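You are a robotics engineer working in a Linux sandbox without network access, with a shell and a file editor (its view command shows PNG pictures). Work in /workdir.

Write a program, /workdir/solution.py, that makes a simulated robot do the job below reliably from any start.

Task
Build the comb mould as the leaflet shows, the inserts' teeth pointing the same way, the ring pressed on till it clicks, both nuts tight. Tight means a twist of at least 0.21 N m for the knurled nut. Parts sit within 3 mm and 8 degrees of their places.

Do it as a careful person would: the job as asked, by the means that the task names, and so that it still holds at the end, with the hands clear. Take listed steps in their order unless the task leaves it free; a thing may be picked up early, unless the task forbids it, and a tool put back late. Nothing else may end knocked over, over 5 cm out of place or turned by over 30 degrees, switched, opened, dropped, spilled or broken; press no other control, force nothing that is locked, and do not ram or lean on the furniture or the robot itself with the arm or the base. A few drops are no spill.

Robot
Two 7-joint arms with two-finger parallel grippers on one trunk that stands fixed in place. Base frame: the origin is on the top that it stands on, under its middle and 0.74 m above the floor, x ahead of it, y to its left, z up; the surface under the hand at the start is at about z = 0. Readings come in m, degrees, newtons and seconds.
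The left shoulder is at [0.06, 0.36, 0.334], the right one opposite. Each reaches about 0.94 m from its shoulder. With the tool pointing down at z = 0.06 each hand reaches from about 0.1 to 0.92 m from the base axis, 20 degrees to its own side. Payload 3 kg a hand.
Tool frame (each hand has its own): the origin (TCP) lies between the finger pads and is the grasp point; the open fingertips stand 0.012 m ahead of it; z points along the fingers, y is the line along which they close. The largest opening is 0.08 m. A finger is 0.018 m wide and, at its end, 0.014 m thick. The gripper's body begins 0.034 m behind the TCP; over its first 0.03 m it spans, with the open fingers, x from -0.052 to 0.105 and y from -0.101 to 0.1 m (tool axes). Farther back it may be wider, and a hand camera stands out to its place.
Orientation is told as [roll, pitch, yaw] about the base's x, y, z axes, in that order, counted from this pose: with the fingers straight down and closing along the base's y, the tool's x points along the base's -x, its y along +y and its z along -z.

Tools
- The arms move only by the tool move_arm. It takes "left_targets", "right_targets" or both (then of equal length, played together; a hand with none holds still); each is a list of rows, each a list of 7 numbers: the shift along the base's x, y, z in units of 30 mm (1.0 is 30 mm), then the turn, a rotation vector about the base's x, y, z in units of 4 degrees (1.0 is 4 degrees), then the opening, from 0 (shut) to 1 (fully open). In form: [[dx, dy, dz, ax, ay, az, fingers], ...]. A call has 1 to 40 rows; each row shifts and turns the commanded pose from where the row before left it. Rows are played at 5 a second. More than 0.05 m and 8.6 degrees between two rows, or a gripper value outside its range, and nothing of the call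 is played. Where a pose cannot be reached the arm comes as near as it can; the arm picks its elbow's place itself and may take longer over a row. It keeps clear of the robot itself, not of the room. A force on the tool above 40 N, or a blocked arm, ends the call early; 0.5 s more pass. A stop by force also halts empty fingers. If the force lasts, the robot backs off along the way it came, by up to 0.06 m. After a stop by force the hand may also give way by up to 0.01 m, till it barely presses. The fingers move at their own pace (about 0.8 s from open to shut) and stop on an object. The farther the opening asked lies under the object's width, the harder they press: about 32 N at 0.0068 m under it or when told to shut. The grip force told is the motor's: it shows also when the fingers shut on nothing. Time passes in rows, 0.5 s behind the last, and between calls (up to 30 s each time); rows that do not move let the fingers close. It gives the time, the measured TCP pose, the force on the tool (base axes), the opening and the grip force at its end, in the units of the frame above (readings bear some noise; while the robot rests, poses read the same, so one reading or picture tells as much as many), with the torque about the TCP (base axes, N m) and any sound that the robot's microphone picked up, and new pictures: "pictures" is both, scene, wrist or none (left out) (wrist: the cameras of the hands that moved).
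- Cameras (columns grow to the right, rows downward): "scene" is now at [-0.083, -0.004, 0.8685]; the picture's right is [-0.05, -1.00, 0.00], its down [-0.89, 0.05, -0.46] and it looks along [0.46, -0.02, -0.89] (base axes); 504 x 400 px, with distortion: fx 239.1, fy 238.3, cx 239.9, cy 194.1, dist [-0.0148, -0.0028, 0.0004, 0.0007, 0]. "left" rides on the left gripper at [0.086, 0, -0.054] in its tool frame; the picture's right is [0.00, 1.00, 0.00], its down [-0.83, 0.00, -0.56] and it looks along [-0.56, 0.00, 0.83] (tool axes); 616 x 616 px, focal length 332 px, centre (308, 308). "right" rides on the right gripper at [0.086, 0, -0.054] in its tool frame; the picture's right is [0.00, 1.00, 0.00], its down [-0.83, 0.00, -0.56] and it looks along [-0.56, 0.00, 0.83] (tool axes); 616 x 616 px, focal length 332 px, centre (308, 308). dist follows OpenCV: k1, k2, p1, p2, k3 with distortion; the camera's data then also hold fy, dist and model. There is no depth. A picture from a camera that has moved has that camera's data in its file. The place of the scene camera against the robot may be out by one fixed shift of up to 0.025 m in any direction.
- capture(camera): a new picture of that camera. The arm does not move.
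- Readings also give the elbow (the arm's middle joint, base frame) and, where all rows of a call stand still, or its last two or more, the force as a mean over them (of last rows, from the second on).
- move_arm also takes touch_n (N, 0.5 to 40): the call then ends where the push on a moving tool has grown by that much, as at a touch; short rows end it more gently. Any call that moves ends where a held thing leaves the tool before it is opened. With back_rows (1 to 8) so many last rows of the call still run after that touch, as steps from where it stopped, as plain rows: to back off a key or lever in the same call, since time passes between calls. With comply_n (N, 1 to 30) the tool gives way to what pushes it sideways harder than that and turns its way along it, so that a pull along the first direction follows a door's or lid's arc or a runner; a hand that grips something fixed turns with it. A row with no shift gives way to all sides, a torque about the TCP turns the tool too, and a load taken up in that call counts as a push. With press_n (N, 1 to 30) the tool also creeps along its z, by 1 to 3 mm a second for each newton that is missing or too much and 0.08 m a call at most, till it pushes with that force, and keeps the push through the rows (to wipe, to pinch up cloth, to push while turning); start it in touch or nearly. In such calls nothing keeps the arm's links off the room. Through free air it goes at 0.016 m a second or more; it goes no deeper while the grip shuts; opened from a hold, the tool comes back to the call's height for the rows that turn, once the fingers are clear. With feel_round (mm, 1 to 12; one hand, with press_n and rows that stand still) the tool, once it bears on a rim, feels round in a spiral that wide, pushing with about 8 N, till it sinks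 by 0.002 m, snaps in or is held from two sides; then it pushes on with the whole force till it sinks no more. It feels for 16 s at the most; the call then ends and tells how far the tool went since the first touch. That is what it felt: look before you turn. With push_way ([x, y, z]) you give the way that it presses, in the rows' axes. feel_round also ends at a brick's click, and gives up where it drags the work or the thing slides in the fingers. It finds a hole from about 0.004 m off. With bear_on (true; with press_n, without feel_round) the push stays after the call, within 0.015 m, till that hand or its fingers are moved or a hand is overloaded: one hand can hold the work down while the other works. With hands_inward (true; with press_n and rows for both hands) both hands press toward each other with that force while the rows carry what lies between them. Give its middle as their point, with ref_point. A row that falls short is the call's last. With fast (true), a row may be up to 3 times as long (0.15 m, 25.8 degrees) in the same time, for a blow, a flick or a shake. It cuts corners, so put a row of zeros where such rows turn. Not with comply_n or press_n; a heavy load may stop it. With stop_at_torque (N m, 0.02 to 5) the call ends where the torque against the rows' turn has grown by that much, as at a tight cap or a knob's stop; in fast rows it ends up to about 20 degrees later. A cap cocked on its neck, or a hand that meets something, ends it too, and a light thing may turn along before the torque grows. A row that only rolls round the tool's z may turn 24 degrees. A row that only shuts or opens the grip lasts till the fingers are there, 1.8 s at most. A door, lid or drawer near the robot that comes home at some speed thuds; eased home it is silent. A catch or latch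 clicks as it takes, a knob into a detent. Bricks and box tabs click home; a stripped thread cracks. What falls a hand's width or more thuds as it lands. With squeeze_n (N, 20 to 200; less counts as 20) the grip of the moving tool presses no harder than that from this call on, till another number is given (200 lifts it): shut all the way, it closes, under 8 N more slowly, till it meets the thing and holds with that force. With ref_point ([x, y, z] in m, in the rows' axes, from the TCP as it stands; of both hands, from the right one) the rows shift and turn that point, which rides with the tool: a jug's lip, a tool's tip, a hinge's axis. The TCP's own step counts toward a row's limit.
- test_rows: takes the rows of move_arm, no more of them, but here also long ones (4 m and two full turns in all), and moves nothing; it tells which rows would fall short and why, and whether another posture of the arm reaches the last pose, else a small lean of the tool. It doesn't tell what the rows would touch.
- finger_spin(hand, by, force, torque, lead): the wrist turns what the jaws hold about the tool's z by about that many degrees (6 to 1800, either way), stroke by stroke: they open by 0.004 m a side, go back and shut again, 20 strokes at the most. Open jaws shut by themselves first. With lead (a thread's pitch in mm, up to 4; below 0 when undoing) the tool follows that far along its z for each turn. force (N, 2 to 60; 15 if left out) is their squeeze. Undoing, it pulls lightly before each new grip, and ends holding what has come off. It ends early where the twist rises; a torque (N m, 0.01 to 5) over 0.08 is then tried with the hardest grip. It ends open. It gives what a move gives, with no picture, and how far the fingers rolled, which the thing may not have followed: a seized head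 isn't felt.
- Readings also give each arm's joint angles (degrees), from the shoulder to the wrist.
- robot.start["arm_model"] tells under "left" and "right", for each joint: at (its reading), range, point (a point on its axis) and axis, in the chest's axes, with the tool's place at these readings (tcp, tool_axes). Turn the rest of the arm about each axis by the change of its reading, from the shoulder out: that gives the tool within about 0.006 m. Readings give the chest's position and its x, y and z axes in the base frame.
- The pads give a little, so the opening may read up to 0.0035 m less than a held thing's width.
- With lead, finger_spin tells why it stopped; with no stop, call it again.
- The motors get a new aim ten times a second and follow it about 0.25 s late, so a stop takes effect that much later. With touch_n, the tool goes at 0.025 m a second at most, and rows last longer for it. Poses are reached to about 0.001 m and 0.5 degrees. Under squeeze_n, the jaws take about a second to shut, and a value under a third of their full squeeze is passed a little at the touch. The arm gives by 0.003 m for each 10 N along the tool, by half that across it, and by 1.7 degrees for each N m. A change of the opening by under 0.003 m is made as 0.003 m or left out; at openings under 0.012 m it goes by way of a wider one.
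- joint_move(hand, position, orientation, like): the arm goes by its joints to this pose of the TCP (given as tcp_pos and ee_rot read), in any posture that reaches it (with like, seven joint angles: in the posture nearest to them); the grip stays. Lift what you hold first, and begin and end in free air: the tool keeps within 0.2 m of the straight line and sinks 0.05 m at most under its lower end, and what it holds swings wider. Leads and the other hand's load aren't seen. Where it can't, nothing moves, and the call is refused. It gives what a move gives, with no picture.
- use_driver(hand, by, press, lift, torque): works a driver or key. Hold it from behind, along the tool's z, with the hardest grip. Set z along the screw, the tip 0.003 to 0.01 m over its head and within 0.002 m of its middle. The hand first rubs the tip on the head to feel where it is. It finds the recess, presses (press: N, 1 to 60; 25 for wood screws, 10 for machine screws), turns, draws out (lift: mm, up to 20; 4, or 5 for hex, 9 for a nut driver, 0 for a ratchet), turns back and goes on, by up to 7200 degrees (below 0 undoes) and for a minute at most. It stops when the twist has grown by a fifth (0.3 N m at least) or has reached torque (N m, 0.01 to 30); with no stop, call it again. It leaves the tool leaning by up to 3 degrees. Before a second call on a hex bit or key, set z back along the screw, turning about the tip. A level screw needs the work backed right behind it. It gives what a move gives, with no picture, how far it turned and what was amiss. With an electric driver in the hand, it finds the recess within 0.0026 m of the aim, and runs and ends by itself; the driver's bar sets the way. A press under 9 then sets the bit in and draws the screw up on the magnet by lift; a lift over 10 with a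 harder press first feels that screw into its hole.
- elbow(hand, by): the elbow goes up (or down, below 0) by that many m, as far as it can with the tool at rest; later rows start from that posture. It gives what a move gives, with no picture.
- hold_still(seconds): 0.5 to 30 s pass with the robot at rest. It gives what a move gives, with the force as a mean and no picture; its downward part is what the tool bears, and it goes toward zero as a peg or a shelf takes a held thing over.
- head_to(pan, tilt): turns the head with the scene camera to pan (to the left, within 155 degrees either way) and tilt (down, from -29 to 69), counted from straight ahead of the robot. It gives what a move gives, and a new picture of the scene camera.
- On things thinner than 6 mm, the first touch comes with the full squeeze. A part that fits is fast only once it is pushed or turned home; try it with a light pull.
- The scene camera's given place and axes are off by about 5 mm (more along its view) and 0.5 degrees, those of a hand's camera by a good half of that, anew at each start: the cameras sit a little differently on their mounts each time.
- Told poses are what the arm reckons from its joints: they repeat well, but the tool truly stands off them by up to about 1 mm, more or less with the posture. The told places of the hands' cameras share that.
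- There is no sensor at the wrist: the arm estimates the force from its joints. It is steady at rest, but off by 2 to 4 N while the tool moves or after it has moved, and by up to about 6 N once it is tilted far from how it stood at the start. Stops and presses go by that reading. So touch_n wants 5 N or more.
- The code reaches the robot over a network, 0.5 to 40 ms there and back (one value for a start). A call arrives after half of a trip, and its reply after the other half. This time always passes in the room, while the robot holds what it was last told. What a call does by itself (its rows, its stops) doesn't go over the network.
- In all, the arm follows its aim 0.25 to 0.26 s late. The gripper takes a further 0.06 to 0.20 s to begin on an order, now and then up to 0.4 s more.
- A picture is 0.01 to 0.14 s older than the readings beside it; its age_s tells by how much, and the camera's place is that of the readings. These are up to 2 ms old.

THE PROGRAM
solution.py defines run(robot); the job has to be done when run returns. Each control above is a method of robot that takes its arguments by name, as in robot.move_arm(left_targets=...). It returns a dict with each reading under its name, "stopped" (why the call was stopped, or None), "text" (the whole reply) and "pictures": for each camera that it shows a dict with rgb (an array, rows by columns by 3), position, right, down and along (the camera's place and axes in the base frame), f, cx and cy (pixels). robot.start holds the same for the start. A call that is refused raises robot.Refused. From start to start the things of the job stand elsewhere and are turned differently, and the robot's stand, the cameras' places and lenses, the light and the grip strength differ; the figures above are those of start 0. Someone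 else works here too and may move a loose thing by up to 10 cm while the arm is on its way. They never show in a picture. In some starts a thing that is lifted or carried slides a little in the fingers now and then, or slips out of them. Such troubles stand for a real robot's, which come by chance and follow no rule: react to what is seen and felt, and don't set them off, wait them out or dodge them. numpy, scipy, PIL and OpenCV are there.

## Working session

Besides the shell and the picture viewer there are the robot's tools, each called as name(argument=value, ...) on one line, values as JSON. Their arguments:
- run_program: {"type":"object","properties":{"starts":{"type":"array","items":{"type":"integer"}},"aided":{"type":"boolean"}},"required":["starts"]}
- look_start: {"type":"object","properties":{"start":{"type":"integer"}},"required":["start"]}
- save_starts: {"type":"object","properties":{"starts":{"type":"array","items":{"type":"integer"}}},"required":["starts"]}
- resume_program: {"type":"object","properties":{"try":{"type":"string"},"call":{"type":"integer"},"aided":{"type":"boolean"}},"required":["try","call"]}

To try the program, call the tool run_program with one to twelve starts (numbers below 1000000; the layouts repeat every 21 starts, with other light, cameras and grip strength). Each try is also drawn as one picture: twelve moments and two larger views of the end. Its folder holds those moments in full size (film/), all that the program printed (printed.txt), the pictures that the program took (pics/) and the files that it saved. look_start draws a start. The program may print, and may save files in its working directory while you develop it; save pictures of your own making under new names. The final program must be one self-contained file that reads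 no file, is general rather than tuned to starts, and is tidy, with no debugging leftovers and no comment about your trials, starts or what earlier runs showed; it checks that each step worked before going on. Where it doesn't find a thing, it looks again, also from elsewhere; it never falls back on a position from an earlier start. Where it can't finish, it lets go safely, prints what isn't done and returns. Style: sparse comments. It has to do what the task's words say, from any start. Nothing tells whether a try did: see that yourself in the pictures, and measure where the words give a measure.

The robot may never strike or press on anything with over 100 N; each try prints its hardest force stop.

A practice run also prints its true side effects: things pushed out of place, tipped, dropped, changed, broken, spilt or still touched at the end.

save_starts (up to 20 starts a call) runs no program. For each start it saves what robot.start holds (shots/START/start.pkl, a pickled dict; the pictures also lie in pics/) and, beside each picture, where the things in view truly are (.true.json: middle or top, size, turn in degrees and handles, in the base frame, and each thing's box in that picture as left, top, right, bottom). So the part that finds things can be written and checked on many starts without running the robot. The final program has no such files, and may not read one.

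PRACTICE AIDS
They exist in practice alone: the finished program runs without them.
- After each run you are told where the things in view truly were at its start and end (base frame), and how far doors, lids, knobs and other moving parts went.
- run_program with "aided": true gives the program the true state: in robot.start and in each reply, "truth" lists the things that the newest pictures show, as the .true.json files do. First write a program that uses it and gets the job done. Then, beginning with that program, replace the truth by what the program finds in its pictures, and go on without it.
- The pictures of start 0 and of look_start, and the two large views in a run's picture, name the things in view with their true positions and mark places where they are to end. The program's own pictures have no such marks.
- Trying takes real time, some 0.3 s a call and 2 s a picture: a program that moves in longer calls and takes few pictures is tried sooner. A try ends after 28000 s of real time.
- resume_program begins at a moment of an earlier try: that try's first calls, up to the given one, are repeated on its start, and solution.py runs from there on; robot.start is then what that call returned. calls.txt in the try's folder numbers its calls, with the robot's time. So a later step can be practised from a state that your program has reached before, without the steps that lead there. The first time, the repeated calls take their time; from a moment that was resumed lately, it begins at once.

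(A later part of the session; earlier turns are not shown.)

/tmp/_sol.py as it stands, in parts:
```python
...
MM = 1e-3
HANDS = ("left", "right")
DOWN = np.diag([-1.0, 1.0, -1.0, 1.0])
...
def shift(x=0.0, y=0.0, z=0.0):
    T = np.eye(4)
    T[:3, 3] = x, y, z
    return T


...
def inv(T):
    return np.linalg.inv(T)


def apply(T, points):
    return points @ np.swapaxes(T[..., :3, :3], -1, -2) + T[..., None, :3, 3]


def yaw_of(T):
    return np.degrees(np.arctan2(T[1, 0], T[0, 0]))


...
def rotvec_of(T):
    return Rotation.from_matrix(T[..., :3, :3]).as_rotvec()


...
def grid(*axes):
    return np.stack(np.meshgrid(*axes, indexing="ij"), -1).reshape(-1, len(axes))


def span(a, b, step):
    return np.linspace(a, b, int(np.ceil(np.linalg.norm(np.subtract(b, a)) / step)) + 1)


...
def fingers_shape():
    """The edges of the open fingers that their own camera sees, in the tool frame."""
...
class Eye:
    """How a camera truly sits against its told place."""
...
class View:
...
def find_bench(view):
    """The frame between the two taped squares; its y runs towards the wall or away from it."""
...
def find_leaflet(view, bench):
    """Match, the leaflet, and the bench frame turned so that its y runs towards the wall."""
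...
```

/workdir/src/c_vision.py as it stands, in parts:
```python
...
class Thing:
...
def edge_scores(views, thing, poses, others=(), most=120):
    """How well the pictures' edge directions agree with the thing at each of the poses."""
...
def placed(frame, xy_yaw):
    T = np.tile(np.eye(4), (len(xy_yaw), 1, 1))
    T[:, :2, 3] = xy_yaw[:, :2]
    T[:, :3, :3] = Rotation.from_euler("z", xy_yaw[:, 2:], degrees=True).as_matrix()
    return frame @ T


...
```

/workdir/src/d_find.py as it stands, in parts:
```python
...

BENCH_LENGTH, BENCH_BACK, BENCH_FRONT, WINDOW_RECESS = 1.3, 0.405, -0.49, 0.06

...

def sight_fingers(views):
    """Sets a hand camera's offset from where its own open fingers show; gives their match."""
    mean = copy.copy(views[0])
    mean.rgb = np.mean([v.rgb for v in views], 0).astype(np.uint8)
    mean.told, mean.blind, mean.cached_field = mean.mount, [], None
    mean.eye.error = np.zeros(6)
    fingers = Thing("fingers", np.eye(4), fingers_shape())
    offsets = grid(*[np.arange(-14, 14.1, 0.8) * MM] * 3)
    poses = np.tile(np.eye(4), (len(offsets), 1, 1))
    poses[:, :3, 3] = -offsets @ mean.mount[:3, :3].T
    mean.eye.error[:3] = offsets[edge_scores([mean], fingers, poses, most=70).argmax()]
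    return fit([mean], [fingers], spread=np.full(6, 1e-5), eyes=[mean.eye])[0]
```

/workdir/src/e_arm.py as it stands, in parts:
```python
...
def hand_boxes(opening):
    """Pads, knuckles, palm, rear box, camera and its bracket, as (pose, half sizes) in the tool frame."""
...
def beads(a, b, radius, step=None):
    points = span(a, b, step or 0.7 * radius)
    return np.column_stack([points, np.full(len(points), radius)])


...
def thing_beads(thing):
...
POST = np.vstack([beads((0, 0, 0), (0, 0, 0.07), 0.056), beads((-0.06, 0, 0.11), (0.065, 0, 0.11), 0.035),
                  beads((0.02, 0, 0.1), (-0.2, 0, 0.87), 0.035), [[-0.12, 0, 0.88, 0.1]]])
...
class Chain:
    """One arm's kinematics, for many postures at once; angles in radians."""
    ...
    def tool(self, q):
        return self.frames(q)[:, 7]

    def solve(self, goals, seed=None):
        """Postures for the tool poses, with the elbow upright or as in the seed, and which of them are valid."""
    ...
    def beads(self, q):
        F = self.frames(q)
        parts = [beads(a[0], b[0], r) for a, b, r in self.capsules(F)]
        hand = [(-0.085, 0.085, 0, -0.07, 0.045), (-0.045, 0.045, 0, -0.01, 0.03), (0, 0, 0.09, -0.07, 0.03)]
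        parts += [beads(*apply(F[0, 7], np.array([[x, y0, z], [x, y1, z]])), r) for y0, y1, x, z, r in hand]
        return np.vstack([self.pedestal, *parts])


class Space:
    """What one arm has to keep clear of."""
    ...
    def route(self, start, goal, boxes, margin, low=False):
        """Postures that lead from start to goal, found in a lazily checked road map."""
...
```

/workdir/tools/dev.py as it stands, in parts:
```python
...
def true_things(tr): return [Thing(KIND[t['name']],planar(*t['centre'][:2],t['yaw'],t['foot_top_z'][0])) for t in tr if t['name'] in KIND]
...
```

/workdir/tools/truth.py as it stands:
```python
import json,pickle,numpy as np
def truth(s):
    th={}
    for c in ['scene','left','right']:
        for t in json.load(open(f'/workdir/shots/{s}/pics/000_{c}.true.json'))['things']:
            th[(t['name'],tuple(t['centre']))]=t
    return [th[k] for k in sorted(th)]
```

```bash
cd /workdir && cat src/e_arm.py tools/dev.py tools/base.py; cat runs/008_start2/printed.txt | cut -c1-220 | head -80
```

```text
# ---------------------------------------------------------------- the robot's own shape

def hand_boxes(opening):
    """Pads, knuckles, palm, rear box, camera and its bracket, as (pose, half sizes) in the tool frame."""
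    y = opening / 2 / MM
    boxes = [((0, s * (y + 7.2), 3), (9, 7.2, 9), 0) for s in (-1, 1)]
    boxes += [((0, s * (y + 15), -21), (11, 12, 15), 0) for s in (-1, 1)]
    boxes += [((0, 0, -74), (24, 102, 39), 0), ((-36, 0, -64), (16, 17, 18), 0),
              ((94, 0, -68), (14, 16, 14), -34), ((56, 0, -86), (30, 10, 6), -21)]
    return [(shift(*np.multiply(c, MM)) @ turn(y=pitch), np.multiply(half, MM)) for c, half, pitch in boxes]


def box_distance(T, half, points):
    """From boxes at the poses T (B, 4, 4) to the points (N, 3)."""
    d = np.abs((points - T[:, None, :3, 3]) @ T[:, :3, :3]) - half
    return np.linalg.norm(np.maximum(d, 0), axis=2) + np.minimum(d.max(2), 0)


def segment_distance(a, b, points):
    ab, ap = (b - a)[:, None], points - a[:, None]
    t = np.clip((ap * ab).sum(2) / ((ab * ab).sum(2) + 1e-12), 0, 1)
    return np.linalg.norm(ap - t[..., None] * ab, axis=2)


def beads(a, b, radius, step=None):
    points = span(a, b, step or 0.7 * radius)
    return np.column_stack([points, np.full(len(points), radius)])


def box_beads(T, half, step):
    """Points on the top and the sides of a box, as spheres of no size."""
    points = grid(*(span(-h, h, step) for h in half))
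    shell = (np.abs(points[:, :2]) > half[:2] - 1e-6).any(1) | (points[:, 2] > half[2] - 1e-6)
    return np.column_stack([apply(T, points[shell]), np.zeros(shell.sum())])


def thing_beads(thing):
    shape = thing.shape
    if not shape.round:
        step = 0.017 if thing.kind == "leaflet" else 0.008
        return np.vstack([box_beads(T, half, step) for T, half in thing.blocks()])
    rim = Shape(0, 0, 0).circle(shape.size[0] / MM, 0).rows[::5, :3]
    points = np.vstack([rim * k + (0, 0, shape.size[2] * h) for k, h in ((1, 0.3), (1, 1), (0.4, 1))])
    return np.column_stack([apply(thing.pose, points), np.zeros(len(points))])


POST = np.vstack([beads((0, 0, 0), (0, 0, 0.07), 0.056), beads((-0.06, 0, 0.11), (0.065, 0, 0.11), 0.035),
                  beads((0.02, 0, 0.1), (-0.2, 0, 0.87), 0.035), [[-0.12, 0, 0.88, 0.1]]])
CORNERS = grid(*[(-1, 1)] * 3)


class Chain:
    """One arm's kinematics, for many postures at once; angles in radians."""

    def __init__(self, model, chest):
        self.at = np.radians(model["at"])
        self.low, self.high = (np.radians(model["range"]) + np.radians([4, -4])).T
        self.low[3] = np.radians(33)
        frames = []
        for point, axis in zip(model["point"], unit(np.array(model["axis"]))):
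            x = unit(np.cross(axis, np.eye(3)[np.abs(axis).argmin()]))
            frames.append(shift(*point))
            frames[-1][:3, :3] = np.column_stack([x, np.cross(axis, x), axis])
        frames.append(shift(*model["tcp"]))
        frames[-1][:3, :3] = Rotation.from_matrix(np.transpose(model["tool_axes"])).as_matrix()
        self.links = [chest @ frames[0]] + [inv(a) @ b for a, b in zip(frames, frames[1:])]
        self.shoulder, self.sense = self.links[0][:3, 3], np.sign(self.links[0][2, 2])
        x, y, _ = self.shoulder
        self.pedestal = np.vstack([beads((x, y, 0), (x, y, 0.13), 0.079), beads((x, y, 0.15), (x, y, 0.3), 0.072)]
                                  + [beads((x - 0.01, y + s, 0.01), (x - 0.12, y + s, 0.03), 0.06) for s in (-0.04, 0.04)])

    def frames(self, q):
        angle = np.atleast_2d(q) - self.at
        spin = np.tile(np.eye(4), (len(angle), 7, 1, 1))
        spin[..., 0, 0] = spin[..., 1, 1] = np.cos(angle)
        spin[..., 1, 0], spin[..., 0, 1] = np.sin(angle), -np.sin(angle)
        T, out = np.eye(4), []
        for j in range(7):
            T = T @ self.links[j] @ spin[:, j]
            out.append(T)
        return np.stack(out + [T @ self.links[7]], 1)

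    def tool(self, q):
        return self.frames(q)[:, 7]

    def solve(self, goals, seed=None):
        """Postures for the tool poses, with the elbow upright or as in the seed, and which of them are valid."""
        if seed is None:
            away = goals[:, :2, 3] - self.shoulder[:2]
            heading = np.arctan2(away[:, 1], away[:, 0])
            yaw = np.arctan2(-goals[:, 0, 1], goals[:, 1, 1])
            q = np.tile(np.radians([0, 20, 0, 125, 0, 35, 0]), (len(goals), 1))
            q[:, 0], q[:, 6] = self.sense * heading, self.sense * (heading - yaw)
        else:
            q = np.array(np.broadcast_to(seed, (len(goals), 7)))
        swivel = q[:, 2].copy()
        for i in range(26):
            F = self.frames(q)
            error = np.hstack([goals[:, :3, 3] - F[:, 7, :3, 3],
                               0.3 * rotvec_of(goals[:, :3, :3] @ F[:, 7, :3, :3].transpose(0, 2, 1))])
            axes = F[:, :7, :3, 2]
            J = np.concatenate([np.cross(axes, F[:, 7:, :3, 3] - F[:, :7, :3, 3]), 0.3 * axes], 2)
            hold = np.array([0, 0, 4e-3, 0, 3e-4, 0, 0]) * (i < 18)
            wish = np.zeros_like(q)
            wish[:, 2], wish[:, 4] = swivel - q[:, 2], -q[:, 4]
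            step = np.linalg.solve(J @ J.transpose(0, 2, 1) + np.diag(hold + 2e-4),
                                   J @ error[..., None] + (hold * wish)[..., None])[..., 0]
            q += step / np.maximum(1, np.abs(step).max(1, keepdims=True) / 0.4)
            q[:, :6] = np.clip(q[:, :6], self.low[:6], self.high[:6])
        if seed is None:
            middle = (self.low[6] + self.high[6]) / 2
            q[:, 6] = middle + wrap(q[:, 6] - middle, 2 * np.pi)
        return q, (np.linalg.norm(error, axis=1) < 1e-3) & (q[:, 6] > self.low[6]) & (q[:, 6] < self.high[6])

    @staticmethod
    def capsules(F):
        """Ends and radius of: shoulder, upper arm, elbow, forearm, wrist."""
        shoulder, upper, elbow, wrist, tool = (F[:, j, :3, 3] for j in (1, 2, 3, 5, 7))
        a2, a4, a5, a6, z = (F[:, j, :3, 2] for j in (1, 3, 4, 5, 7))
        back = a5 * np.sign(((elbow - wrist) * a5).sum(1, keepdims=True))
        return [(shoulder - 0.06 * a2, shoulder + 0.06 * a2, 0.068), (shoulder, upper, 0.06), (upper, elbow, 0.06),
                (elbow - 0.05 * a4, elbow + 0.05 * a4, 0.06), (wrist + 0.36 * back, wrist, 0.058),
                *[(wrist + 0.2 * back + s * 0.03 * a6, wrist + s * 0.07 * a6, 0.05) for s in (-1, 1)],
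                (wrist, tool - 0.207 * z, 0.055), (tool - 0.155 * z, tool - 0.25 * z, 0.05),
                (tool - 0.14 * z, tool - 0.14 * z - 0.045 * (F[:, 7, :3, 0] + F[:, 7, :3, 1]), 0.028)]

    def beads(self, q):
        F = self.frames(q)
        parts = [beads(a[0], b[0], r) for a, b, r in self.capsules(F)]
        hand = [(-0.085, 0.085, 0, -0.07, 0.045), (-0.045, 0.045, 0, -0.01, 0.03), (0, 0, 0.09, -0.07, 0.03)]
        parts += [beads(*apply(F[0, 7], np.array([[x, y0, z], [x, y1, z]])), r) for y0, y1, x, z, r in hand]
        return np.vstack([self.pedestal, *parts])


class Space:
    """What one arm has to keep clear of."""
    LINK_MARGIN = 0.008

    def __init__(self, chain, bench, cloud):
        self.chain, self.bench, self.cloud = chain, bench, cloud

    def near(self, places, radius, cloud):
        low, high = places.min(0) - radius - 0.06, places.max(0) + radius + 0.06
        return cloud[((cloud[:, :3] + cloud[:, 3:] > low) & (cloud[:, :3] - cloud[:, 3:] < high)).all(1)]

    def from_wall(self, points, radius=0.0):
        local = apply(inv(self.bench), points)
        recess = np.clip(local[..., 2] - radius - 0.2, 0, WINDOW_RECESS)
        return BENCH_BACK - 0.01 + recess - local[..., 1] - radius

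    def hand_room(self, tools, boxes, floor=True):
        """Least distance, up to 0.06 m, from the boxes that ride with the tool to anything."""
        room = np.full(len(tools), 0.06)
        everything = np.vstack([self.cloud, self.chain.pedestal])
        for local, half in boxes:
            T = tools @ local
            corners = apply(T, CORNERS * half)
            room = np.minimum(room, self.from_wall(corners).min(1))
            if floor:
                room = np.minimum(room, corners[..., 2].min(1))
            cloud = self.near(corners.reshape(-1, 3), 0, everything)
            if len(cloud):
                room = np.minimum(room, (box_distance(T, half, cloud[:, :3]) - cloud[:, 3]).min(1))
        return room

    def link_room(self, F):
        room = np.full(len(F), 0.06)
        for k, (a, b, radius) in list(enumerate(self.chain.capsules(F)))[2:]:
            ends = np.stack([a, b], 1)
            room = np.minimum(room, self.from_wall(ends, radius).min(1))
            cloud = np.vstack([self.cloud, self.chain.pedestal]) if k > 6 else self.cloud
            cloud = self.near(ends.reshape(-1, 3), radius, cloud)
            if len(cloud):
                room = np.minimum(room, (segment_distance(a, b, cloud[:, :3]) - cloud[:, 3]).min(1) - radius)
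        return room

    def room(self, q, boxes):
        F = self.chain.frames(q)
        return np.concatenate([np.minimum(self.hand_room(f[:, 7], boxes), self.link_room(f))
                               for f in np.split(F, range(24, len(F), 24))])

    def edge_free(self, a, b, boxes, margin, ends):
        """Is the straight way between two postures clear? Close to the route's ends it may be as tight as they are."""
        q = np.linspace(a, b, int(np.abs(b - a) @ (0.6, 0.6, 0.3, 0.4, 0.2, 0.2, 0.12) / 0.02) + 3)
        need = np.full(len(q), margin)
        for end, room in ends:
            need = np.minimum(need, room - 0.002 + 0.04 * np.maximum(np.abs(q - end).max(1) - 0.05, 0))
        return bool((self.room(q, boxes) >= need).all())

    def route(self, start, goal, boxes, margin, low=False):
        """Postures that lead from start to goal, found in a lazily checked road map."""
        chain = self.chain
        ends = list(zip((start, goal), self.room(np.array([start, goal]), boxes)))
        if self.edge_free(start, goal, boxes, margin, ends):
            return [goal]
        rng = np.random.default_rng(0)
        for scatter in (0.0, 0.1, 0.25):
            t, rise, sideways = grid(np.linspace(0, 1, 5), (0.03, 0.06, 0.1, 0.16, 0.24, 0.34), (0, 1)).T
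            seeds = start + t[:, None] * (goal - start)
            poses = chain.tool(seeds)
            inward = unit(np.array([0.45, 0.0]) - poses[:, :2, 3])
            poses[:, :2, 3] += sideways[:, None] * (0.08 * inward + scatter * rng.normal(size=inward.shape))
            poses[:, 2, 3] += rise
            nodes, valid = chain.solve(poses, seeds)
            nodes = nodes[valid]
            nodes = np.vstack([start, goal, nodes[self.room(nodes, boxes) > margin]]) if len(nodes) else [start, goal]
            way = self.cheapest(np.array(nodes), lambda a, b: self.edge_free(a, b, boxes, margin, ends), low)
            if way:
                return way
        return None

    def cheapest(self, nodes, free, low):
        height = self.chain.tool(nodes)[:, 2, 3]
        cost = np.linalg.norm((nodes[:, None] - nodes) * (1, 1, 1, 1, 0.5, 0.5, 0.3), axis=2) + 0.15
        cost *= 1 + 6 * low * (height[:, None] + height)
        reached, queue = {}, [(0.0, 0.0, 0, 0)]
        for _ in range(400):
            while queue and queue[0][2] in reached:
                heapq.heappop(queue)
            if not queue:
                return None
            _, so_far, node, before = heapq.heappop(queue)
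            if node and not free(nodes[before], nodes[node]):
                continue
            reached[node] = reached[before] + [nodes[node]] if node else []
            if node == 1:
                return reached[1]
            for k in set(range(len(nodes))) - set(reached):
                total = so_far + cost[node, k]
                heapq.heappush(queue, (total + 1.5 * cost[k, 1] * (k != 1), total, k, node))
        return None
import sys,glob,pickle,time,os
sys.path.insert(0,'/workdir/tools')
src=''.join(open(f).read() for f in sorted(glob.glob('/workdir/src/*.py')))
open('/tmp/_sol.py','w').write(src); sys.path.insert(0,'/tmp')
from _sol import *
from rect import save
from truth import truth
np.set_printoptions(precision=2,suppress=True,linewidth=170)
KIND={'mould base':'base','ejector plate':'ejector','spacer block':'spacer','return spring':'spring','cavity plate':'cavity','brass comb insert':'brass','copper comb insert':'copper','guide bush':'bush','top plate':'top','sprue bush':'sprue','locating ring':'ring','knurled nut':'nut','bush stand':'stand'}
def true_things(tr): return [Thing(KIND[t['name']],planar(*t['centre'][:2],t['yaw'],t['foot_top_z'][0])) for t in tr if t['name'] in KIND]
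MOUNT0=np.eye(4); MOUNT0[:3,:3]=Rotation.from_matrix(np.array([[0,1,0],[-.8271,0,-.562],[-.562,0,.8271]]).T).as_matrix(); MOUNT0[:3,3]=[.086,0,-.054]
def overlay(view,things,size=440,centre=None,r=None,others=None,gam=.7):
    t=centre or things[0]
    uv=view.project(apply(t.pose,t.shape.rows[:,:3])); uv=np.clip(uv,0,615); c=(uv.max(0)+uv.min(0))/2
    r=r or np.ptp(uv,axis=0).max()/2+10; s=size/2/r
    M=np.array([[-s,0,size/2+s*c[0]],[0,-s,size/2+s*c[1]]])
    im=cv2.warpAffine(view.rgb,M,(size,size),flags=cv2.INTER_CUBIC); im=(255*(im/255.)**gam).astype('u1')
    for th in things:
        p,_,_=outline(view,th,things if others is None else others)
        for q in view.project(apply(th.pose,p))@M[:,:2].T+M[:,2]: cv2.circle(im,tuple((q*16).astype(int)),14,(255,0,255),-1,cv2.LINE_AA,4)
    return im
import numpy as np, cv2, pickle
from scipy.spatial.transform import Rotation as Rot
R0=np.diag([-1.,1.,-1.])
def rpy2R(r): return Rot.from_euler('xyz',r,degrees=True).as_matrix()@R0
def R2rpy(R): return Rot.from_matrix(R@R0).as_euler('xyz',degrees=True)
CAMP=np.array([0.086,0,-0.054]); CAMR=np.array([[0,1,0],[-.8271,0,-.562],[-.562,0,.8271]]).T
class B:
    def __init__(s,robot):
        s.r=robot; s.last=robot.start
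        s.p={h:np.array(robot.start[h+'_tcp_pos']) for h in('left','right')}
        s.R={h:rpy2R(robot.start[h+'_ee_rot']) for h in('left','right')}
        s.g={h:1.0 for h in('left','right')}
    def rows(s,h,p,R,g=None,step=0.04,ang=8):
        g=s.g[h] if g is None else g
        d=np.array(p)-s.p[h]; w=Rot.from_matrix(R@s.R[h].T).as_rotvec(degrees=True)
        n=int(max(1,np.ceil(np.linalg.norm(d)/step),np.ceil(np.linalg.norm(w)/ang)))
        return [list(map(float,[*(d/n/0.03),*(w/n/4),g]))]*n
    def go(s,h,p,R=None,g=None,step=0.04,ang=8,**k):
        R=s.R[h] if R is None else R
        rows=s.rows(h,p,R,g,step,ang)
        for i in range(0,len(rows),40):
            o=s.r.move_arm(**{h+'_targets':rows[i:i+40]},**k)
        s.last=o
        if g is not None: s.g[h]=g
        s.p[h]=np.array(p,float); s.R[h]=R
        if o['stopped'] or np.linalg.norm(np.array(o[h+'_tcp_pos'])-p)>0.003:
            print('!!',o['text'][:600]); s.p[h]=np.array(o[h+'_tcp_pos']); s.R[h]=rpy2R(o[h+'_ee_rot'])
        return o
    def look(s,h,target,dist,R,**k):
        c=np.array(target)-dist*(R@CAMR[:,2]); 
        return s.go(h,c-R@CAMP,R,pictures='wrist',**k)
0.75 0.35 [0.9158 0.7499 0.3494] y_b 0.493 None [-0.1, 2.4, 1.7]
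0.6 0.35 [0.9375 0.6002 0.3512] y_b 0.514 stopped in row 10 (left hand): the force on the tool passed its limit at 40 N (the readings are from after the stop); the commanded pose is now the measured one [-1.3, 1.5, 1.6]
0.52 0.4 [0.9093 0.521  0.4003] y_b 0.486 stopped in row 8 (left hand): the force on the tool passed its limit at 40 N (the readings are from after the stop); the commanded pose is now the measured one [-0.7, 2.5, 2.4]
0.47 0.4 [0.8964 0.4745 0.3993] y_b 0.473 stopped in row 8 (left hand): the force on the tool changed by as much as was asked; the commanded pose now lies on the row's line, as far along as the tool got [-0.7, 2.1, 2.3]
!! time_s: 40.5
left_tcp_pos: [0.8005, 0.4299, 0.4018]
left_ee_rot: [-29.2, -89.2, 28.1]
left_force: [-1.3, 2.4, 1.9]
left_ft_torque: [0.03, 0.05, -0.41]
left_opening: 0.0
left_gripper_force: 0.0
left_joint angles: [54.4, 34.2, -68.4, 107.5, 163.9, 37.9, -134.8]
left_elbow: [0.2401, 0.24, 0.578]
left hand out of reach, approached as far as the arm can: row 2 (row 2: joint 5 at its end (1 is at the shoulder); short by 0.01 m and 1.0 degrees)
right_tcp_pos: [0.543, -0.0576, 0.3516]
right_ee_rot: [0.0, 0.1, 0.0]
right_force: [-2.4, -0.6, -1.6]
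right_ft_torque: [-0.05, -0.26, 0.01]
right_opening: 0.0
0.42 0.4 [0.8624 0.43   0.4026] y_b 0.439 stopped in row 5 (left hand): the force on the tool changed by as much as was asked; the commanded pose now lies on the row's line, as far along as the tool got [-1.6, 2.9, 2.9]
!! time_s: 45.5
left_tcp_pos: [0.8229, 0.4239, 0.4013]
left_ee_rot: [3.7, -89.0, -5.0]
left_force: [-0.5, 2.6, 2.1]
left_ft_torque: [-0.03, -0.1, -0.44]
left_opening: 0.0
left_gripper_force: 0.0
left_joint angles: [48.9, 35.4, -62.9, 101.9, 163.6, 35.5, -135.3]
left_elbow: [0.2561, 0.2469, 0.5699]
left hand out of reach, approached as far as the arm can: row 2 (row 2: joint 5 at its end (1 is at the shoulder); short by 0.024 m and 0.0 degrees)
right_tcp_pos: [0.543, -0.0576, 0.3516]
right_ee_rot: [0.0, 0.1, 0.0]
right_force: [-1.4, -1.2, 0.1]
right_ft_torque: [-0.07, -0.05, 0.12]
right_opening: 0
!! time_s: 46.5
left_tcp_pos: [0.8195, 0.4042, 0.402]
left_ee_rot: [-6.9, -88.0, 5.1]
left_force: [-1.4, 1.9, 1.8]
left_ft_torque: [-0.07, 0.06, -0.34]
left_opening: 0.0
left_gripper_force: 0.1
left_joint angles: [56.7, 42.2, -71.4, 103.1, 163.5, 35.7, -126.4]
left_elbow: [0.2532, 0.2091, 0.55]
left hand out of reach, approached as far as the arm can: row 1 (row 1: joint 5 at its end (1 is at the shoulder); short by 0.012 m and 1.0 degrees)
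right_tcp_pos: [0.5431, -0.0577, 0.3516]
right_ee_rot: [0.0, 0.1, 0.0]
right_force: [-0.1, -2.2, -1.9]
right_ft_torque: [-0.01, 0.09, 0.11]
right_opening: 0.0
0.3 0.4 [0.8618 0.4037 0.403 ] y_b 0.439 stopped in row 4 (left hand): the force on the tool changed by as much as was asked; the commanded pose now lies on the row's line, as far along as the tool got [-2.1, 1.6, 1.6]
!! time_s: 49.8
left_tcp_pos: [0.8558, 0.3934, 0.4021]
left_ee_rot: [-4.1, -88.1, 2.4]
left_force: [-0.9, 3.0, 2.2]
left_ft_torque: [-0.1, -0.01, -0.43]
left_opening: 0.0
left_gripper_force: 0.0
left_joint angles: [50.3, 46.3, -66.7, 93.3, 164.2, 31.7, -124.5]
left_elbow: [0.279, 0.2149, 0.529]
left hand out of reach, approached as far as the arm can: row 1 (row 1: joint 5 at its end (1 is at the shoulder); short by 0.018 m and 0.0 degrees)
right_tcp_pos: [0.5431, -0.0576, 0.3516]
right_ee_rot: [0.0, 0.1, 0.0]
right_force: [-0.7, -1.3, -1.8]
right_ft_torque: [-0.1, -0.02, 0.05]
right_opening: 0.0
0.6 0.6 [0.9315 0.5993 0.5997] y_b 0.508 None [0.7, 1.0, 3.1]
0.47 0.6 [0.89   0.4702 0.5996] y_b 0.467 stopped in row 7 (left hand): the force on the tool changed by as much as was asked; the commanded pose now lies on the row's line, as far along as the tool got [0.9, 3.5, 0.4]
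```

View /workdir/start0/pics/000_scene.png

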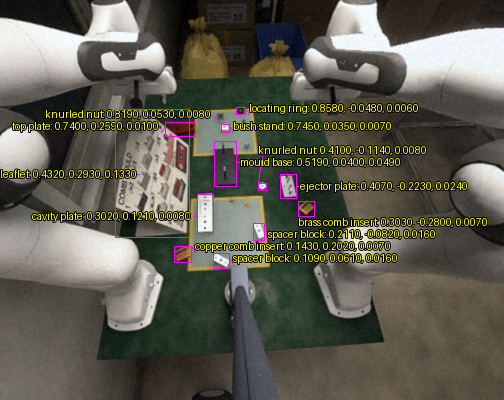

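View /workdir/runs/008_start2/film.png

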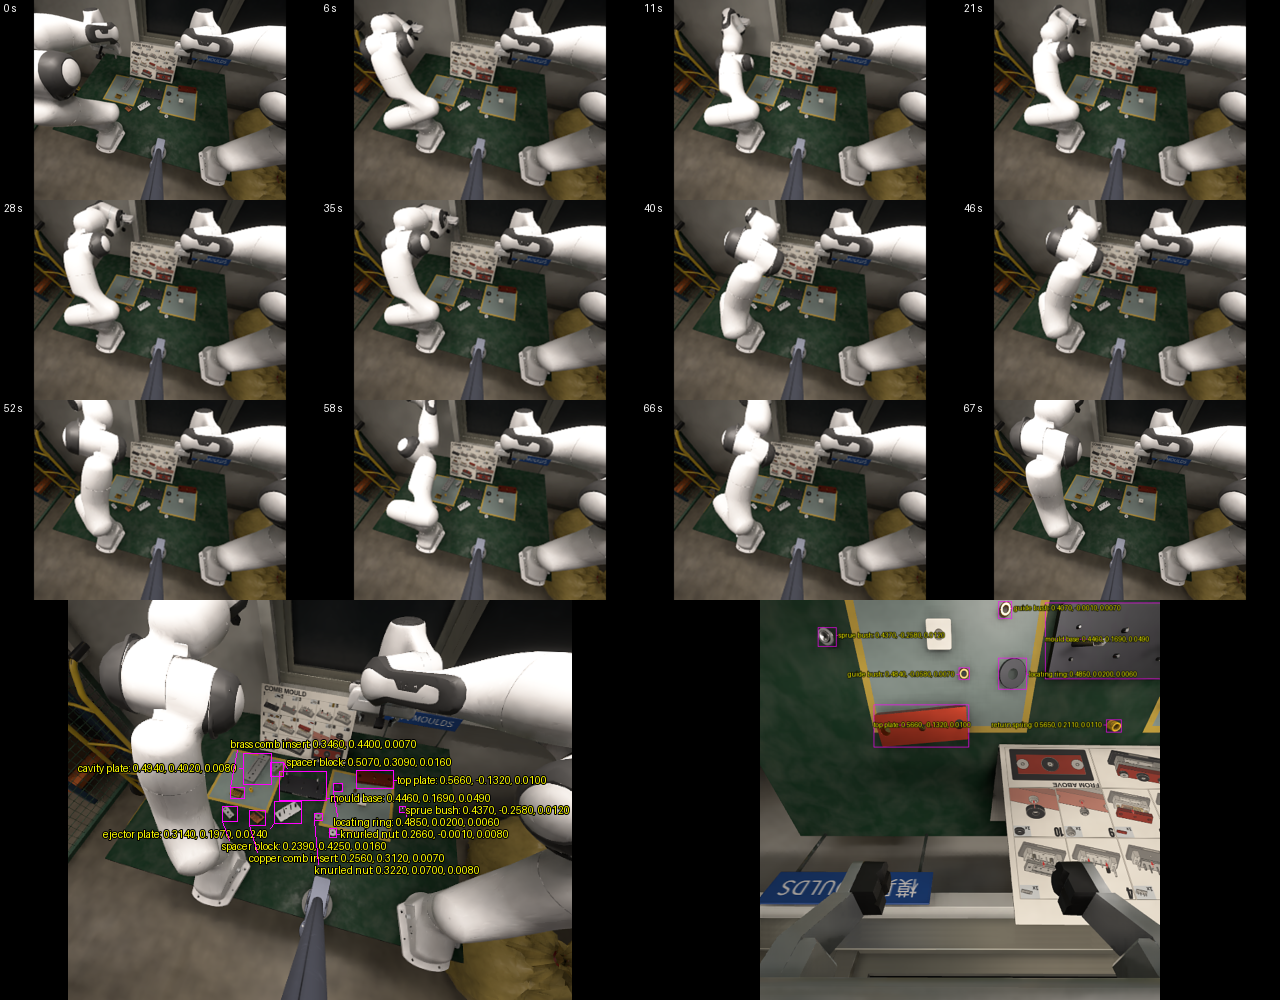

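```bash
cd /workdir && cat runs/008_start2/solution.py | tail -30; cat runs/008_start2/calls.txt | cut -c1-200 | head -40; cat tools/truth.py tools/rect.py; ls v | head -100
```

```text
        s.R={h:rpy2R(robot.start[h+'_ee_rot']) for h in('left','right')}
        s.g={h:1.0 for h in('left','right')}
    def rows(s,h,p,R,g=None,step=0.04,ang=8):
        g=s.g[h] if g is None else g
        d=np.array(p)-s.p[h]; w=Rot.from_matrix(R@s.R[h].T).as_rotvec(degrees=True)
        n=int(max(1,np.ceil(np.linalg.norm(d)/step),np.ceil(np.linalg.norm(w)/ang)))
        return [list(map(float,[*(d/n/0.03),*(w/n/4),g]))]*n
    def go(s,h,p,R=None,g=None,step=0.04,ang=8,**k):
        R=s.R[h] if R is None else R
        rows=s.rows(h,p,R,g,step,ang)
        for i in range(0,len(rows),40):
            o=s.r.move_arm(**{h+'_targets':rows[i:i+40]},**k)
        s.last=o
        if g is not None: s.g[h]=g
        s.p[h]=np.array(p,float); s.R[h]=R
        if o['stopped'] or np.linalg.norm(np.array(o[h+'_tcp_pos'])-p)>0.003:
            print('!!',o['text'][:600]); s.p[h]=np.array(o[h+'_tcp_pos']); s.R[h]=rpy2R(o[h+'_ee_rot'])
        return o
    def look(s,h,target,dist,R,**k):
        c=np.array(target)-dist*(R@CAMR[:,2]); 
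        return s.go(h,c-R@CAMP,R,pictures='wrist',**k)
def run(robot):
    b=B(robot)
    R=rpy2R([0,-90,0])
    b.go('left',[0.7,0.5,0.45],R,g=0)
    for y,z in ((0.75,0.35),(0.6,0.35),(0.52,0.4),(0.47,0.4),(0.42,0.4),(0.3,0.4),(0.6,0.6),(0.47,0.6)):
        b.go('left',[0.8,y,z])
        o=robot.move_arm(left_targets=[[0.5,0,0,0,0,0,0]]*11,touch_n=6)
        p=np.array(o['left_tcp_pos']); print(y,z,p,'y_b',round(p[0]+.012-.435,3),o['stopped'],o['left_force'])
        b.p['left']=p; b.go('left',[0.8,y,z])
1 3.9 s move_arm
2 6.0 s move_arm
3 11.3 s move_arm
4 12.8 s move_arm
5 14.2 s move_arm
6 20.5 s move_arm
7 21.9 s move_arm
8 23.0 s move_arm
9 28.1 s move_arm
10 29.4 s move_arm
11 30.3 s move_arm
12 35.1 s move_arm
13 36.4 s move_arm
14 40.5 s move_arm
15 43.8 s move_arm
16 45.5 s move_arm
17 46.5 s move_arm
18 49.1 s move_arm
19 49.8 s move_arm
20 51.9 s move_arm
21 57.9 s move_arm
22 60.3 s move_arm
23 61.6 s move_arm
24 66.1 s move_arm
25 67.4 s move_arm
import json,pickle,numpy as np
def truth(s):
    th={}
    for c in ['scene','left','right']:
        for t in json.load(open(f'/workdir/shots/{s}/pics/000_{c}.true.json'))['things']:
            th[(t['name'],tuple(t['centre']))]=t
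    return [th[k] for k in sorted(th)]
import numpy as np,cv2,pickle,glob,sys
sys.path.insert(0,'/workdir/tools')
from base import *
def proj(p,X):
    d=X-np.array(p['position']); A=np.array([p['right'],p['down'],p['along']]); c=d@A.T
    return np.stack([p['cx']+p['f']*c[...,0]/c[...,2],p['cy']+p['f']*c[...,1]/c[...,2]],-1)
def rect(p,o,eu,ev,ur,vr,s=4,grid=10,gam=0.7):
    u=np.arange(ur[0]*s,ur[1]*s)/s; v=np.arange(vr[0]*s,vr[1]*s)/s
    X=np.array(o)+(u[None,:,None]*np.array(eu)+v[:,None,None]*np.array(ev))/1000
    m=proj(p,X).astype(np.float32)-0.5
    im=cv2.remap(p['rgb'],m[...,0],m[...,1],cv2.INTER_CUBIC); im=(255*(im/255.)**gam).astype(np.uint8)
    ov=im.copy()
    for g in range(-300,300,grid):
        if ur[0]<=g<ur[1]: x=int((g-ur[0])*s); ov[:,x]=(255,0,0) if g==0 else (0,200,255)
        if vr[0]<=g<vr[1]: y=int((g-vr[0])*s); ov[y]=(255,0,0) if g==0 else (0,200,255)
    im=cv2.addWeighted(im,.6,ov,.4,0)
    for g in range(-300,300,grid*2):
        if ur[0]<=g<ur[1]: cv2.putText(im,str(g),(int((g-ur[0])*s),12),0,.4,(255,255,0))
        if vr[0]<=g<vr[1]: cv2.putText(im,str(g),(0,int((g-vr[0])*s)),0,.4,(255,255,0))
    return im
def save(ims,f='/workdir/v/a.png',w=1900):
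    rows=[[]]
    for im in ims:
        if sum(i.shape[1] for i in rows[-1])+im.shape[1]>w: rows.append([])
        rows[-1].append(im)
    W=np.zeros((sum(max(i.shape[0] for i in r) for r in rows),max(sum(i.shape[1] for i in r) for r in rows),3),np.uint8); y=0
    for r in rows:
        x=0
        for i in r: W[y:y+i.shape[0],x:x+i.shape[1]]=i; x+=i.shape[1]
        y+=max(i.shape[0] for i in r)
    cv2.imwrite(f,W[...,::-1])
a.png
a0.png
a1.png
all.png
b.png
c.png
```

```bash
cd /workdir && cat start0/pics/000_left.json; echo; cat tools/t_arm.py | head -60; cat > /tmp/r.py <<'E'
import sys; sys.path.insert(0,'tools')
from dev import *
P=[]
for s in range(21):
    st=pickle.load(open(f'shots/{s}/start.pkl','rb'))
    v=View(st['pictures']['scene'],Eye())
    sc,b=find_bench(v); m,l,b=find_leaflet(v,b)
    T=true_things(truth(s))
    loc=np.array([(inv(b)@t.pose)[:2,3] for t in T]); P.append(loc)
    base=[t for t in T if t.kind=='base']
    print(s,round(sc,3),round(m,2),b[:2,3],round(yaw_of(b)),'leaf',(inv(b)@l.pose)[:2,3],round(yaw_of(inv(b)@l.pose)),len(T),loc.min(0),loc.max(0),[((inv(b)@t.pose)[:2,3],round(yaw_of(inv(b)@t.pose))) for t in base])
E
python /tmp/r.py
```

```text
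{"position": [0.4889, 0.2725, 0.3828], "right": [0.0022, 1.0, -0.0006], "down": [0.8273, -0.0015, 0.5617], "along": [0.5617, -0.0017, -0.8273], "f": 332.0, "cx": 308.0, "cy": 308.0, "age_s": 0.019}
from dev import *
for s in range(0,24,3):
    st=pickle.load(open(f'shots/{s}/start.pkl','rb'))
    for h in HANDS:
        e=Eye(); v=View(st['pictures'][h],e,MOUNT0); t=time.time(); q=sight_fingers([v])
        m=st['arm_model'][h]; tool=shift(*st[h+'_tcp_pos']); tool[:3,:3]=Rotation.from_matrix(np.transpose(m['tool_axes'])).as_matrix()
        M=inv(tool)@v.told
        print(s,h,'%.2f'%q,e.error[:3]*1e3,np.degrees(e.error[3:]),'%.1f'%(time.time()-t),M[:3,3]*1e3,np.degrees(rotvec_of(inv(MOUNT0)@M)))
for h in HANDS:
    c=Chain(st['arm_model'][h],shift(*st['chest position']))
    print(c.tool(np.radians([[0.2, -39.8, -0.2, 115.1, 0.0, 104.6, -0.1]]))[0,:3,3])
    G=np.array([planar(x,y,a,.02)@DOWN for x,y,a in grid(np.arange(.1,.9,.1),[-.1,0.1],np.arange(0,360,30))])
    t=time.time(); q,ok=c.solve(G); print(len(G),time.time()-t,ok.reshape(8,2,12).sum(2).T); print(np.degrees(q[ok][::40]))
0 0.017 0.71 [0.47 0.03] 1 leaf [-0.05  0.26] 0 15 [-0.36 -0.31] [0.39 0.23] [(array([0.05, 0.01]), -179)]
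1 0.018 0.67 [0.55 0.01] -1 leaf [-0.14  0.3 ] 0 16 [-0.38 -0.24] [0.3 0.3] [(array([-0.06,  0.01]), -90)]
2 0.015 0.72 [0.43 0.19] -89 leaf [-0.04  0.27] -2 16 [-0.25 -0.17] [0.45 0.13] [(array([0.02, 0.01]), -1)]
3 0.02 0.65 [0.56 0.04] -1 leaf [-0.09  0.29] -3 16 [-0.48 -0.26] [0.29 0.24] [(array([-0.03, -0.03]), 173)]
4 0.023 0.68 [0.54 0.05] 1 leaf [-0.07  0.28] -3 15 [-0.41 -0.23] [0.24 0.16] [(array([ 0.17, -0.23]), 144)]
5 0.018 0.72 [0.48 0.05] 1 leaf [-0.02  0.28] 4 16 [-0.4  -0.28] [0.32 0.18] [(array([-0.04,  0.01]), -9)]
6 0.012 0.68 [0.36 0.1 ] -136 leaf [-0.06  0.29] 3 14 [-0.39 -0.24] [0.34 0.28] [(array([0.03, 0.04]), -94)]
7 0.015 0.63 [0.53 0.04] 1 leaf [-0.02  0.26] -4 14 [-0.38 -0.26] [0.37 0.18] [(array([-0.01,  0.04]), 153)]
8 0.018 0.67 [0.54 0.06] 1 leaf [-0.09  0.29] 0 16 [-0.42 -0.26] [0.33 0.19] [(array([ 0.  , -0.02]), -11)]
9 0.016 0.54 [0.53 0.04] 1 leaf [-0.03  0.29] -2 16 [-0.42 -0.23] [0.34 0.15] [(array([0.09, 0.01]), -84)]
10 0.016 0.68 [0.36 0.1 ] -135 leaf [-0.    0.26] 1 16 [-0.44 -0.22] [0.42 0.23] [(array([ 0.01, -0.07]), 92)]
11 0.021 0.76 [0.5  0.04] 0 leaf [-0.05  0.29] -2 15 [-0.37 -0.16] [0.4  0.13] [(array([0.01, 0.01]), 5)]
12 0.011 0.59 [0.45 0.16] -88 leaf [-0.05  0.3 ] 0 15 [-0.5  -0.25] [0.27 0.15] [(array([-0.01, -0.12]), -84)]
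13 0.02 0.73 [ 0.42 -0.12] -45 leaf [0.01 0.28] 1 16 [-0.39 -0.25] [0.36 0.21] [(array([-0.07,  0.  ]), 93)]
14 0.017 0.71 [0.45 0.05] 1 leaf [-0.03  0.29] 0 15 [-0.35 -0.27] [0.36 0.11] [(array([-0.01,  0.  ]), 5)]
15 0.022 0.7 [0.43 0.19] -90 leaf [-0.14  0.29] 2 14 [-0.43 -0.12] [0.44 0.12] [(array([0.01, 0.02]), 3)]
16 0.016 0.64 [0.36 0.11] -134 leaf [-0.06  0.31] 0 14 [-0.27 -0.28] [0.41 0.21] [(array([ 0.07, -0.04]), 87)]
17 0.019 0.6 [0.44 0.04] -1 leaf [-0.03  0.3 ] 0 16 [-0.33 -0.29] [0.4  0.15] [(array([-0.12, -0.06]), -86)]
18 0.019 0.64 [0.53 0.01] -1 leaf [-0.14  0.29] 2 16 [-0.33 -0.15] [0.35 0.23] [(array([-0.  ,  0.02]), -4)]
19 0.019 0.67 [0.52 0.02] 1 leaf [-0.08  0.3 ] 0 15 [-0.34 -0.21] [0.34 0.17] [(array([ 0.04, -0.  ]), -2)]
20 0.019 0.59 [0.54 0.05] 0 leaf [-0.03  0.26] 4 15 [-0.41 -0.2 ] [0.31 0.18] [(array([ 0.04, -0.01]), 2)]
```

```bash
cd /workdir && python - <<'E'
import re
p='src/c_vision.py'; s=open(p).read()
p='src/d_find.py'; s=open(p).read()
i=s.index('def sight_fingers')
s=s[:i]+'''def sight_fingers(views):
    """Sets a hand camera's offset from where its own open fingers show."""
    mean = copy.copy(views[0])
    mean.rgb = np.mean([v.rgb for v in views], 0).astype(np.uint8)
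    mean.told, mean.blind, mean.cached_field = mean.mount, [], None
    fingers, error = Thing("fingers", np.eye(4), fingers_shape()), mean.eye.error
    for reach, step in ((12, 1.0), (1.2, 0.15)):
        offsets = grid(*[span(-reach, reach, step) * MM] * 3)
        poses = np.tile(np.eye(4), (len(offsets), 1, 1))
        poses[:, :3, 3] = -offsets @ mean.mount[:3, :3].T
        scores = edge_scores([mean], fingers, poses, most=70)
        error[:3] += offsets[scores.argmax()]
    return scores.max()
'''
s=s.replace("0.405, -0.49, 0.06","0.405, -0.49, 0.04")
open(p,'w').write(s)
E
cat > src/f_cell.py <<'E'


# ---------------------------------------------------------------- moving

class Trouble(Exception):
    """Something went wrong that a fresh look and a new attempt may put right."""


class Arm:
    def __init__(self, cell, name):
        self.cell, self.name, start = cell, name, cell.robot.start
        chest = shift(*start["chest position"])
        chest[:3, :3] = np.transpose(start["chest axes"])
        self.chain = Chain(start["arm_model"][name], chest)
        self.eye, self.fingers, self.load, self.grip, self.parked = Eye(), 0.08, None, None, False
        self.read(start)
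        self.mount = inv(self.tool) @ View(start["pictures"][name], self.eye).told

    def read(self, reply):
        self.tool = shift(*reply[f"{self.name}_tcp_pos"])
        self.tool[:3, :3] = Rotation.from_euler("xyz", reply[f"{self.name}_ee_rot"], degrees=True).as_matrix()
        self.tool = self.tool @ DOWN
        self.q = np.radians(reply[f"{self.name}_joint angles"])
        self.opening = reply[f"{self.name}_opening"]
        self.force = np.array(reply[f"{self.name}_force"])

    def boxes(self, fingers=None):
        held = [(self.grip @ shift(*b[:3]), b[3:]) for b in self.load.shape.boxes] if self.load else []
        return hand_boxes(max(self.opening, self.fingers) if fingers is None else fingers) + held

    def rows(self, rows, **how):
        rows = [[*map(float, row), self.fingers / 0.08] for row in rows]
        for i in range(0, len(rows), 40):
            reply = self.cell.call("move_arm", **{f"{self.name}_targets": rows[i:i + 40]}, **how)
            if reply["stopped"]:
                break
        return reply

    def move(self, *goals, pace=0.02, **how):
        """Straight lines from the measured pose through the goals; pace is the longest row."""
        rows, self.parked = [], False
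        for a, b in zip((self.tool, *goals), goals):
            step, swing = b[:3, 3] - a[:3, 3], np.degrees(rotvec_of(b @ inv(a)))
            count = int(max(np.linalg.norm(step) / pace, np.linalg.norm(swing) / 6)) + 1
            rows += [np.r_[step / 0.03, swing / 4] / count] * count
        return self.rows(rows, **how)

    def set_fingers(self, opening):
        if opening != self.fingers:
            self.fingers = opening
            self.rows(np.zeros((2, 6)))

    def swing(self, q):
        pose = self.chain.tool(q)[0]
        angles = Rotation.from_matrix((pose @ DOWN)[:3, :3]).as_euler("xyz", degrees=True)
        self.parked = False
        return self.cell.call("joint_move", hand=self.name, position=pose[:3, 3].tolist(),
                              orientation=angles.tolist(), like=np.degrees(q).tolist())

    def travel(self, q):
        space = self.cell.space(self)
        way = space.route(self.q, q, self.boxes(), 0.015, low=bool(self.load))
        if way is None:
            raise Trouble(f"no free way for the {self.name} arm")
        for posture in way:
            stopped = self.swing(posture)["stopped"]
            if stopped:
                raise Trouble(stopped)

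    def park(self):
        if self.parked:
            return
        postures = np.radians([(swing, -lean, 0, 115, 0, 65 + lean, swing)
                               for lean in (40, 55) for swing in (0, -15, 15, -30, 30)])
        room = self.cell.space(self).room(postures, self.boxes())
        self.travel(postures[np.minimum(room, 0.04).argmax()])
        self.parked = True

    def look(self):
        self.cell.call("hold_still", seconds=0.5)
        picture = self.cell.robot.capture(camera=self.name)["pictures"][self.name]
        return View(picture, self.eye, self.mount, self.opening)


class Cell:
    """The robot and what it knows of the bench."""

    def __init__(self, robot):
        self.robot, self.things, self.bench, self.leaflet = robot, [], None, None
        self.arms = [Arm(self, name) for name in HANDS]
        self.surveyed = False

    def call(self, control, **arguments):
        try:
            reply = getattr(self.robot, control)(**arguments)
        except self.robot.Refused as refusal:
            raise Trouble(f"{control} was refused: {refusal}") from refusal
        for arm in self.arms:
            arm.read(reply)
        return reply

    def other(self, arm):
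        return self.arms[1 - self.arms.index(arm)]

    def space(self, arm, but=(), other_parked=False):
        other = self.other(arm)
        cloud = [POST, other.chain.beads(PARK if other_parked else other.q), thing_beads(self.leaflet)]
        cloud += [thing_beads(t) for t in self.things if t is not arm.load and t not in but]
        return Space(arm.chain, self.bench, np.vstack(cloud), 0.0 if self.surveyed else 0.11)

    def scene_view(self):
        return View(self.robot.capture(camera="scene")["pictures"]["scene"], Eye())

    def find_room(self, view):
        _, bench = find_bench(view)
        match, self.leaflet, self.bench = find_leaflet(view, bench)
        return match > 0.4

    def viewpoints(self, spots, height, sides=3):
        """For each arm, postures from which the spots are seen from several sides."""
        low, high = spots.min(0) - height, spots.max(0) + height
        places = grid(span(low[0], high[0], height / 3), span(low[1], high[1], height / 3), np.arange(0, 360, 60))
        poses = placed(shift(z=height), places) @ DOWN
        cameras = poses @ self.arms[0].mount
        rays = (spots - cameras[:, None, :3, 3]) @ poses[:, :3, :3]
        slope = rays[..., :2] / rays[..., 2:]
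        cover = (np.abs(slope[..., 0] + 0.36) < 0.44) & (np.abs(slope[..., 1]) < 0.62)
        away = cameras[:, None, :2, 3] - spots[:, :2]
        side = (np.arctan2(away[..., 1], away[..., 0]) / np.pi * 2 % 4).astype(int) % 4
        options = []
        for arm in self.arms:
            reach = np.linalg.norm(poses[:, :2, 3] - arm.chain.shoulder[:2], axis=1)
            ks = np.flatnonzero(cover.any(1) & (reach > 0.3) & (reach < 0.8))
            q, valid = arm.chain.solve(poses[ks])
            space = self.space(arm, other_parked=True)
            options += [(k, arm, space, posture, 1 - 0.3 * reach[k]) for k, posture in zip(ks[valid], q[valid])]
        ks, ease = np.array([o[0] for o in options], int), np.array([o[4] for o in options])
        worth, index, plan = np.ones((len(spots), 4)), np.arange(len(spots)), {arm: [] for arm in self.arms}
        while len(ks):
            gain = (cover[ks] * worth[index, side[ks]]).sum(1) * ease
            k, arm, space, posture, _ = options[gain.argmax()]
            if gain.max() < 0.3 ** sides * min(len(spots), 60):
                break
            ease[gain.argmax()] = 0
            if space.room(posture, hand_boxes(0.08))[0] > 0.035:
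                plan[arm].append(posture)
                worth[cover[k]] *= 0.3
                worth[index[cover[k]], side[k, cover[k]]] *= 0.3
        return plan

    def tour(self, spots, height, sides=3):
        views = []
        for arm, postures in self.viewpoints(spots, height, sides).items():
            if postures:
                self.other(arm).park()
                arm.set_fingers(0.08)
            while postures:
                nearest = np.argmin([np.abs((q - arm.q) * (1, 1, 1, 1, 1, 1, 0.4)).max() for q in postures])
                try:
                    arm.travel(postures.pop(nearest))
                    views.append(arm.look())
                except Trouble as trouble:
                    print("a view is left out:", trouble)
        return views

    def bench_spots(self):
        spots = apply(self.bench, grid(span(-0.55, 0.55, 0.04), span(-0.38, 0.34, 0.04), [0.0]))
        taken = np.vstack([thing_beads(self.leaflet), POST] + [arm.chain.pedestal for arm in self.arms])
        taken = taken[taken[:, 2] < 0.2]
        return spots[(np.linalg.norm(spots[:, None, :2] - taken[:, :2], axis=2) - taken[:, 3]).min(1) > 0.02]
E
python - <<'E'
p='/workdir/src/e_arm.py'; s=open(p).read()
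s=s.replace('''    LINK_MARGIN = 0.008

    def __init__(self, chain, bench, cloud):
        self.chain, self.bench, self.cloud = chain, bench, cloud
''','''
    def __init__(self, chain, bench, cloud, floor):
        self.chain, self.bench, self.cloud, self.floor = chain, bench, cloud, floor
''')
s=s.replace("corners[..., 2].min(1))","corners[..., 2].min(1) - self.floor)")
s=s.replace("CORNERS = grid(*[(-1, 1)] * 3)\n","CORNERS = grid(*[(-1, 1)] * 3)\nPARK = np.radians([0, -40, 0, 115, 0, 105, 0])\n")
open(p,'w').write(s)
E
cat > tools/build.py <<'E'
import glob,sys
src=''.join(open(f).read() for f in sorted(glob.glob('/workdir/src/*.py')))
for extra in sys.argv[1:]: src+='\n\n'+open(extra).read()
open('/workdir/solution.py','w').write(src)
print(src.count('\n'),'lines')
E
mkdir -p exp; cat > exp/survey.py <<'E'
import pickle,time
def run(robot):
    data=[]
    cap=robot.capture
    class R:
        def __getattr__(s,k): return getattr(robot,k)
        def capture(s,camera):
            o=cap(camera=camera); data.append((camera,o['pictures'][camera],o.get('truth'))); return o
    cell=Cell(R())
    print('room',cell.find_room(View(robot.start['pictures']['scene'],Eye())))
    for a in cell.arms: a.park()
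    print('room',cell.find_room(cell.scene_view()))
    t=time.time()
    views=cell.tour(cell.bench_spots(),0.24)
    print(len(views),'views',time.time()-t, robot.hold_still(seconds=.5)['time_s'])
    for d in data: d[1]['rgb']=cv2.imencode('.png',d[1]['rgb'])[1]
    pickle.dump((robot.start,data),open('survey.pkl','wb'))
E
cat > tools/fake.py <<'E'
# kinematic stand-in for the robot (planning tests only)
from dev import *
class Fake:
    class Refused(Exception): pass
    def __init__(s,n):
        s.start=pickle.load(open(f'/workdir/shots/{n}/start.pkl','rb')); s.r=dict(s.start); s.r['stopped']=None; s.n=0
    def joint_move(s,hand,position,orientation,like):
        s.r[hand+'_tcp_pos']=position; s.r[hand+'_ee_rot']=orientation; s.r[hand+'_joint angles']=like; s.n+=1; return s.r
    def hold_still(s,**k): return s.r
    def move_arm(s,**k): return s.r
    def capture(s,camera): return s.start
E
cat > /tmp/r.py <<'E'
import sys; sys.path.insert(0,'tools')
from fake import *
for s in range(21):
    r=Fake(s); c=Cell(r); ok=c.find_room(c.scene_view()); t=time.time()
    try:
        for a in c.arms: a.park()
    except Trouble as e: print(e)
    n=r.n; t1=time.time()
    sp=c.bench_spots(); V=c.tour(sp,.24)
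    print(s,ok,n,[np.degrees(a.q[:2]).round() for a in c.arms][:1],len(sp),len(V),r.n,round(t1-t,1),round(time.time()-t1,1))
E
python /tmp/r.py
```

```text
no free way for the left armTraceback (most recent call last):
  File "/tmp/r.py", line 9, in <module>
    sp=c.bench_spots(); V=c.tour(sp,.24)
                          ~~~~~~^^^^^^^^
  File "/tmp/_sol.py", line 861, in tour
    self.other(arm).park()
    ~~~~~~~~~~~~~~~~~~~~^^
  File "/tmp/_sol.py", line 782, in park
    self.travel(postures[np.minimum(room, 0.04).argmax()])
    ~~~~~~~~~~~^^^^^^^^^^^^^^^^^^^^^^^^^^^^^^^^^^^^^^^^^^^
  File "/tmp/_sol.py", line 770, in travel
    raise Trouble(f"no free way for the {self.name} arm")
_sol.Trouble: no free way for the left arm
```

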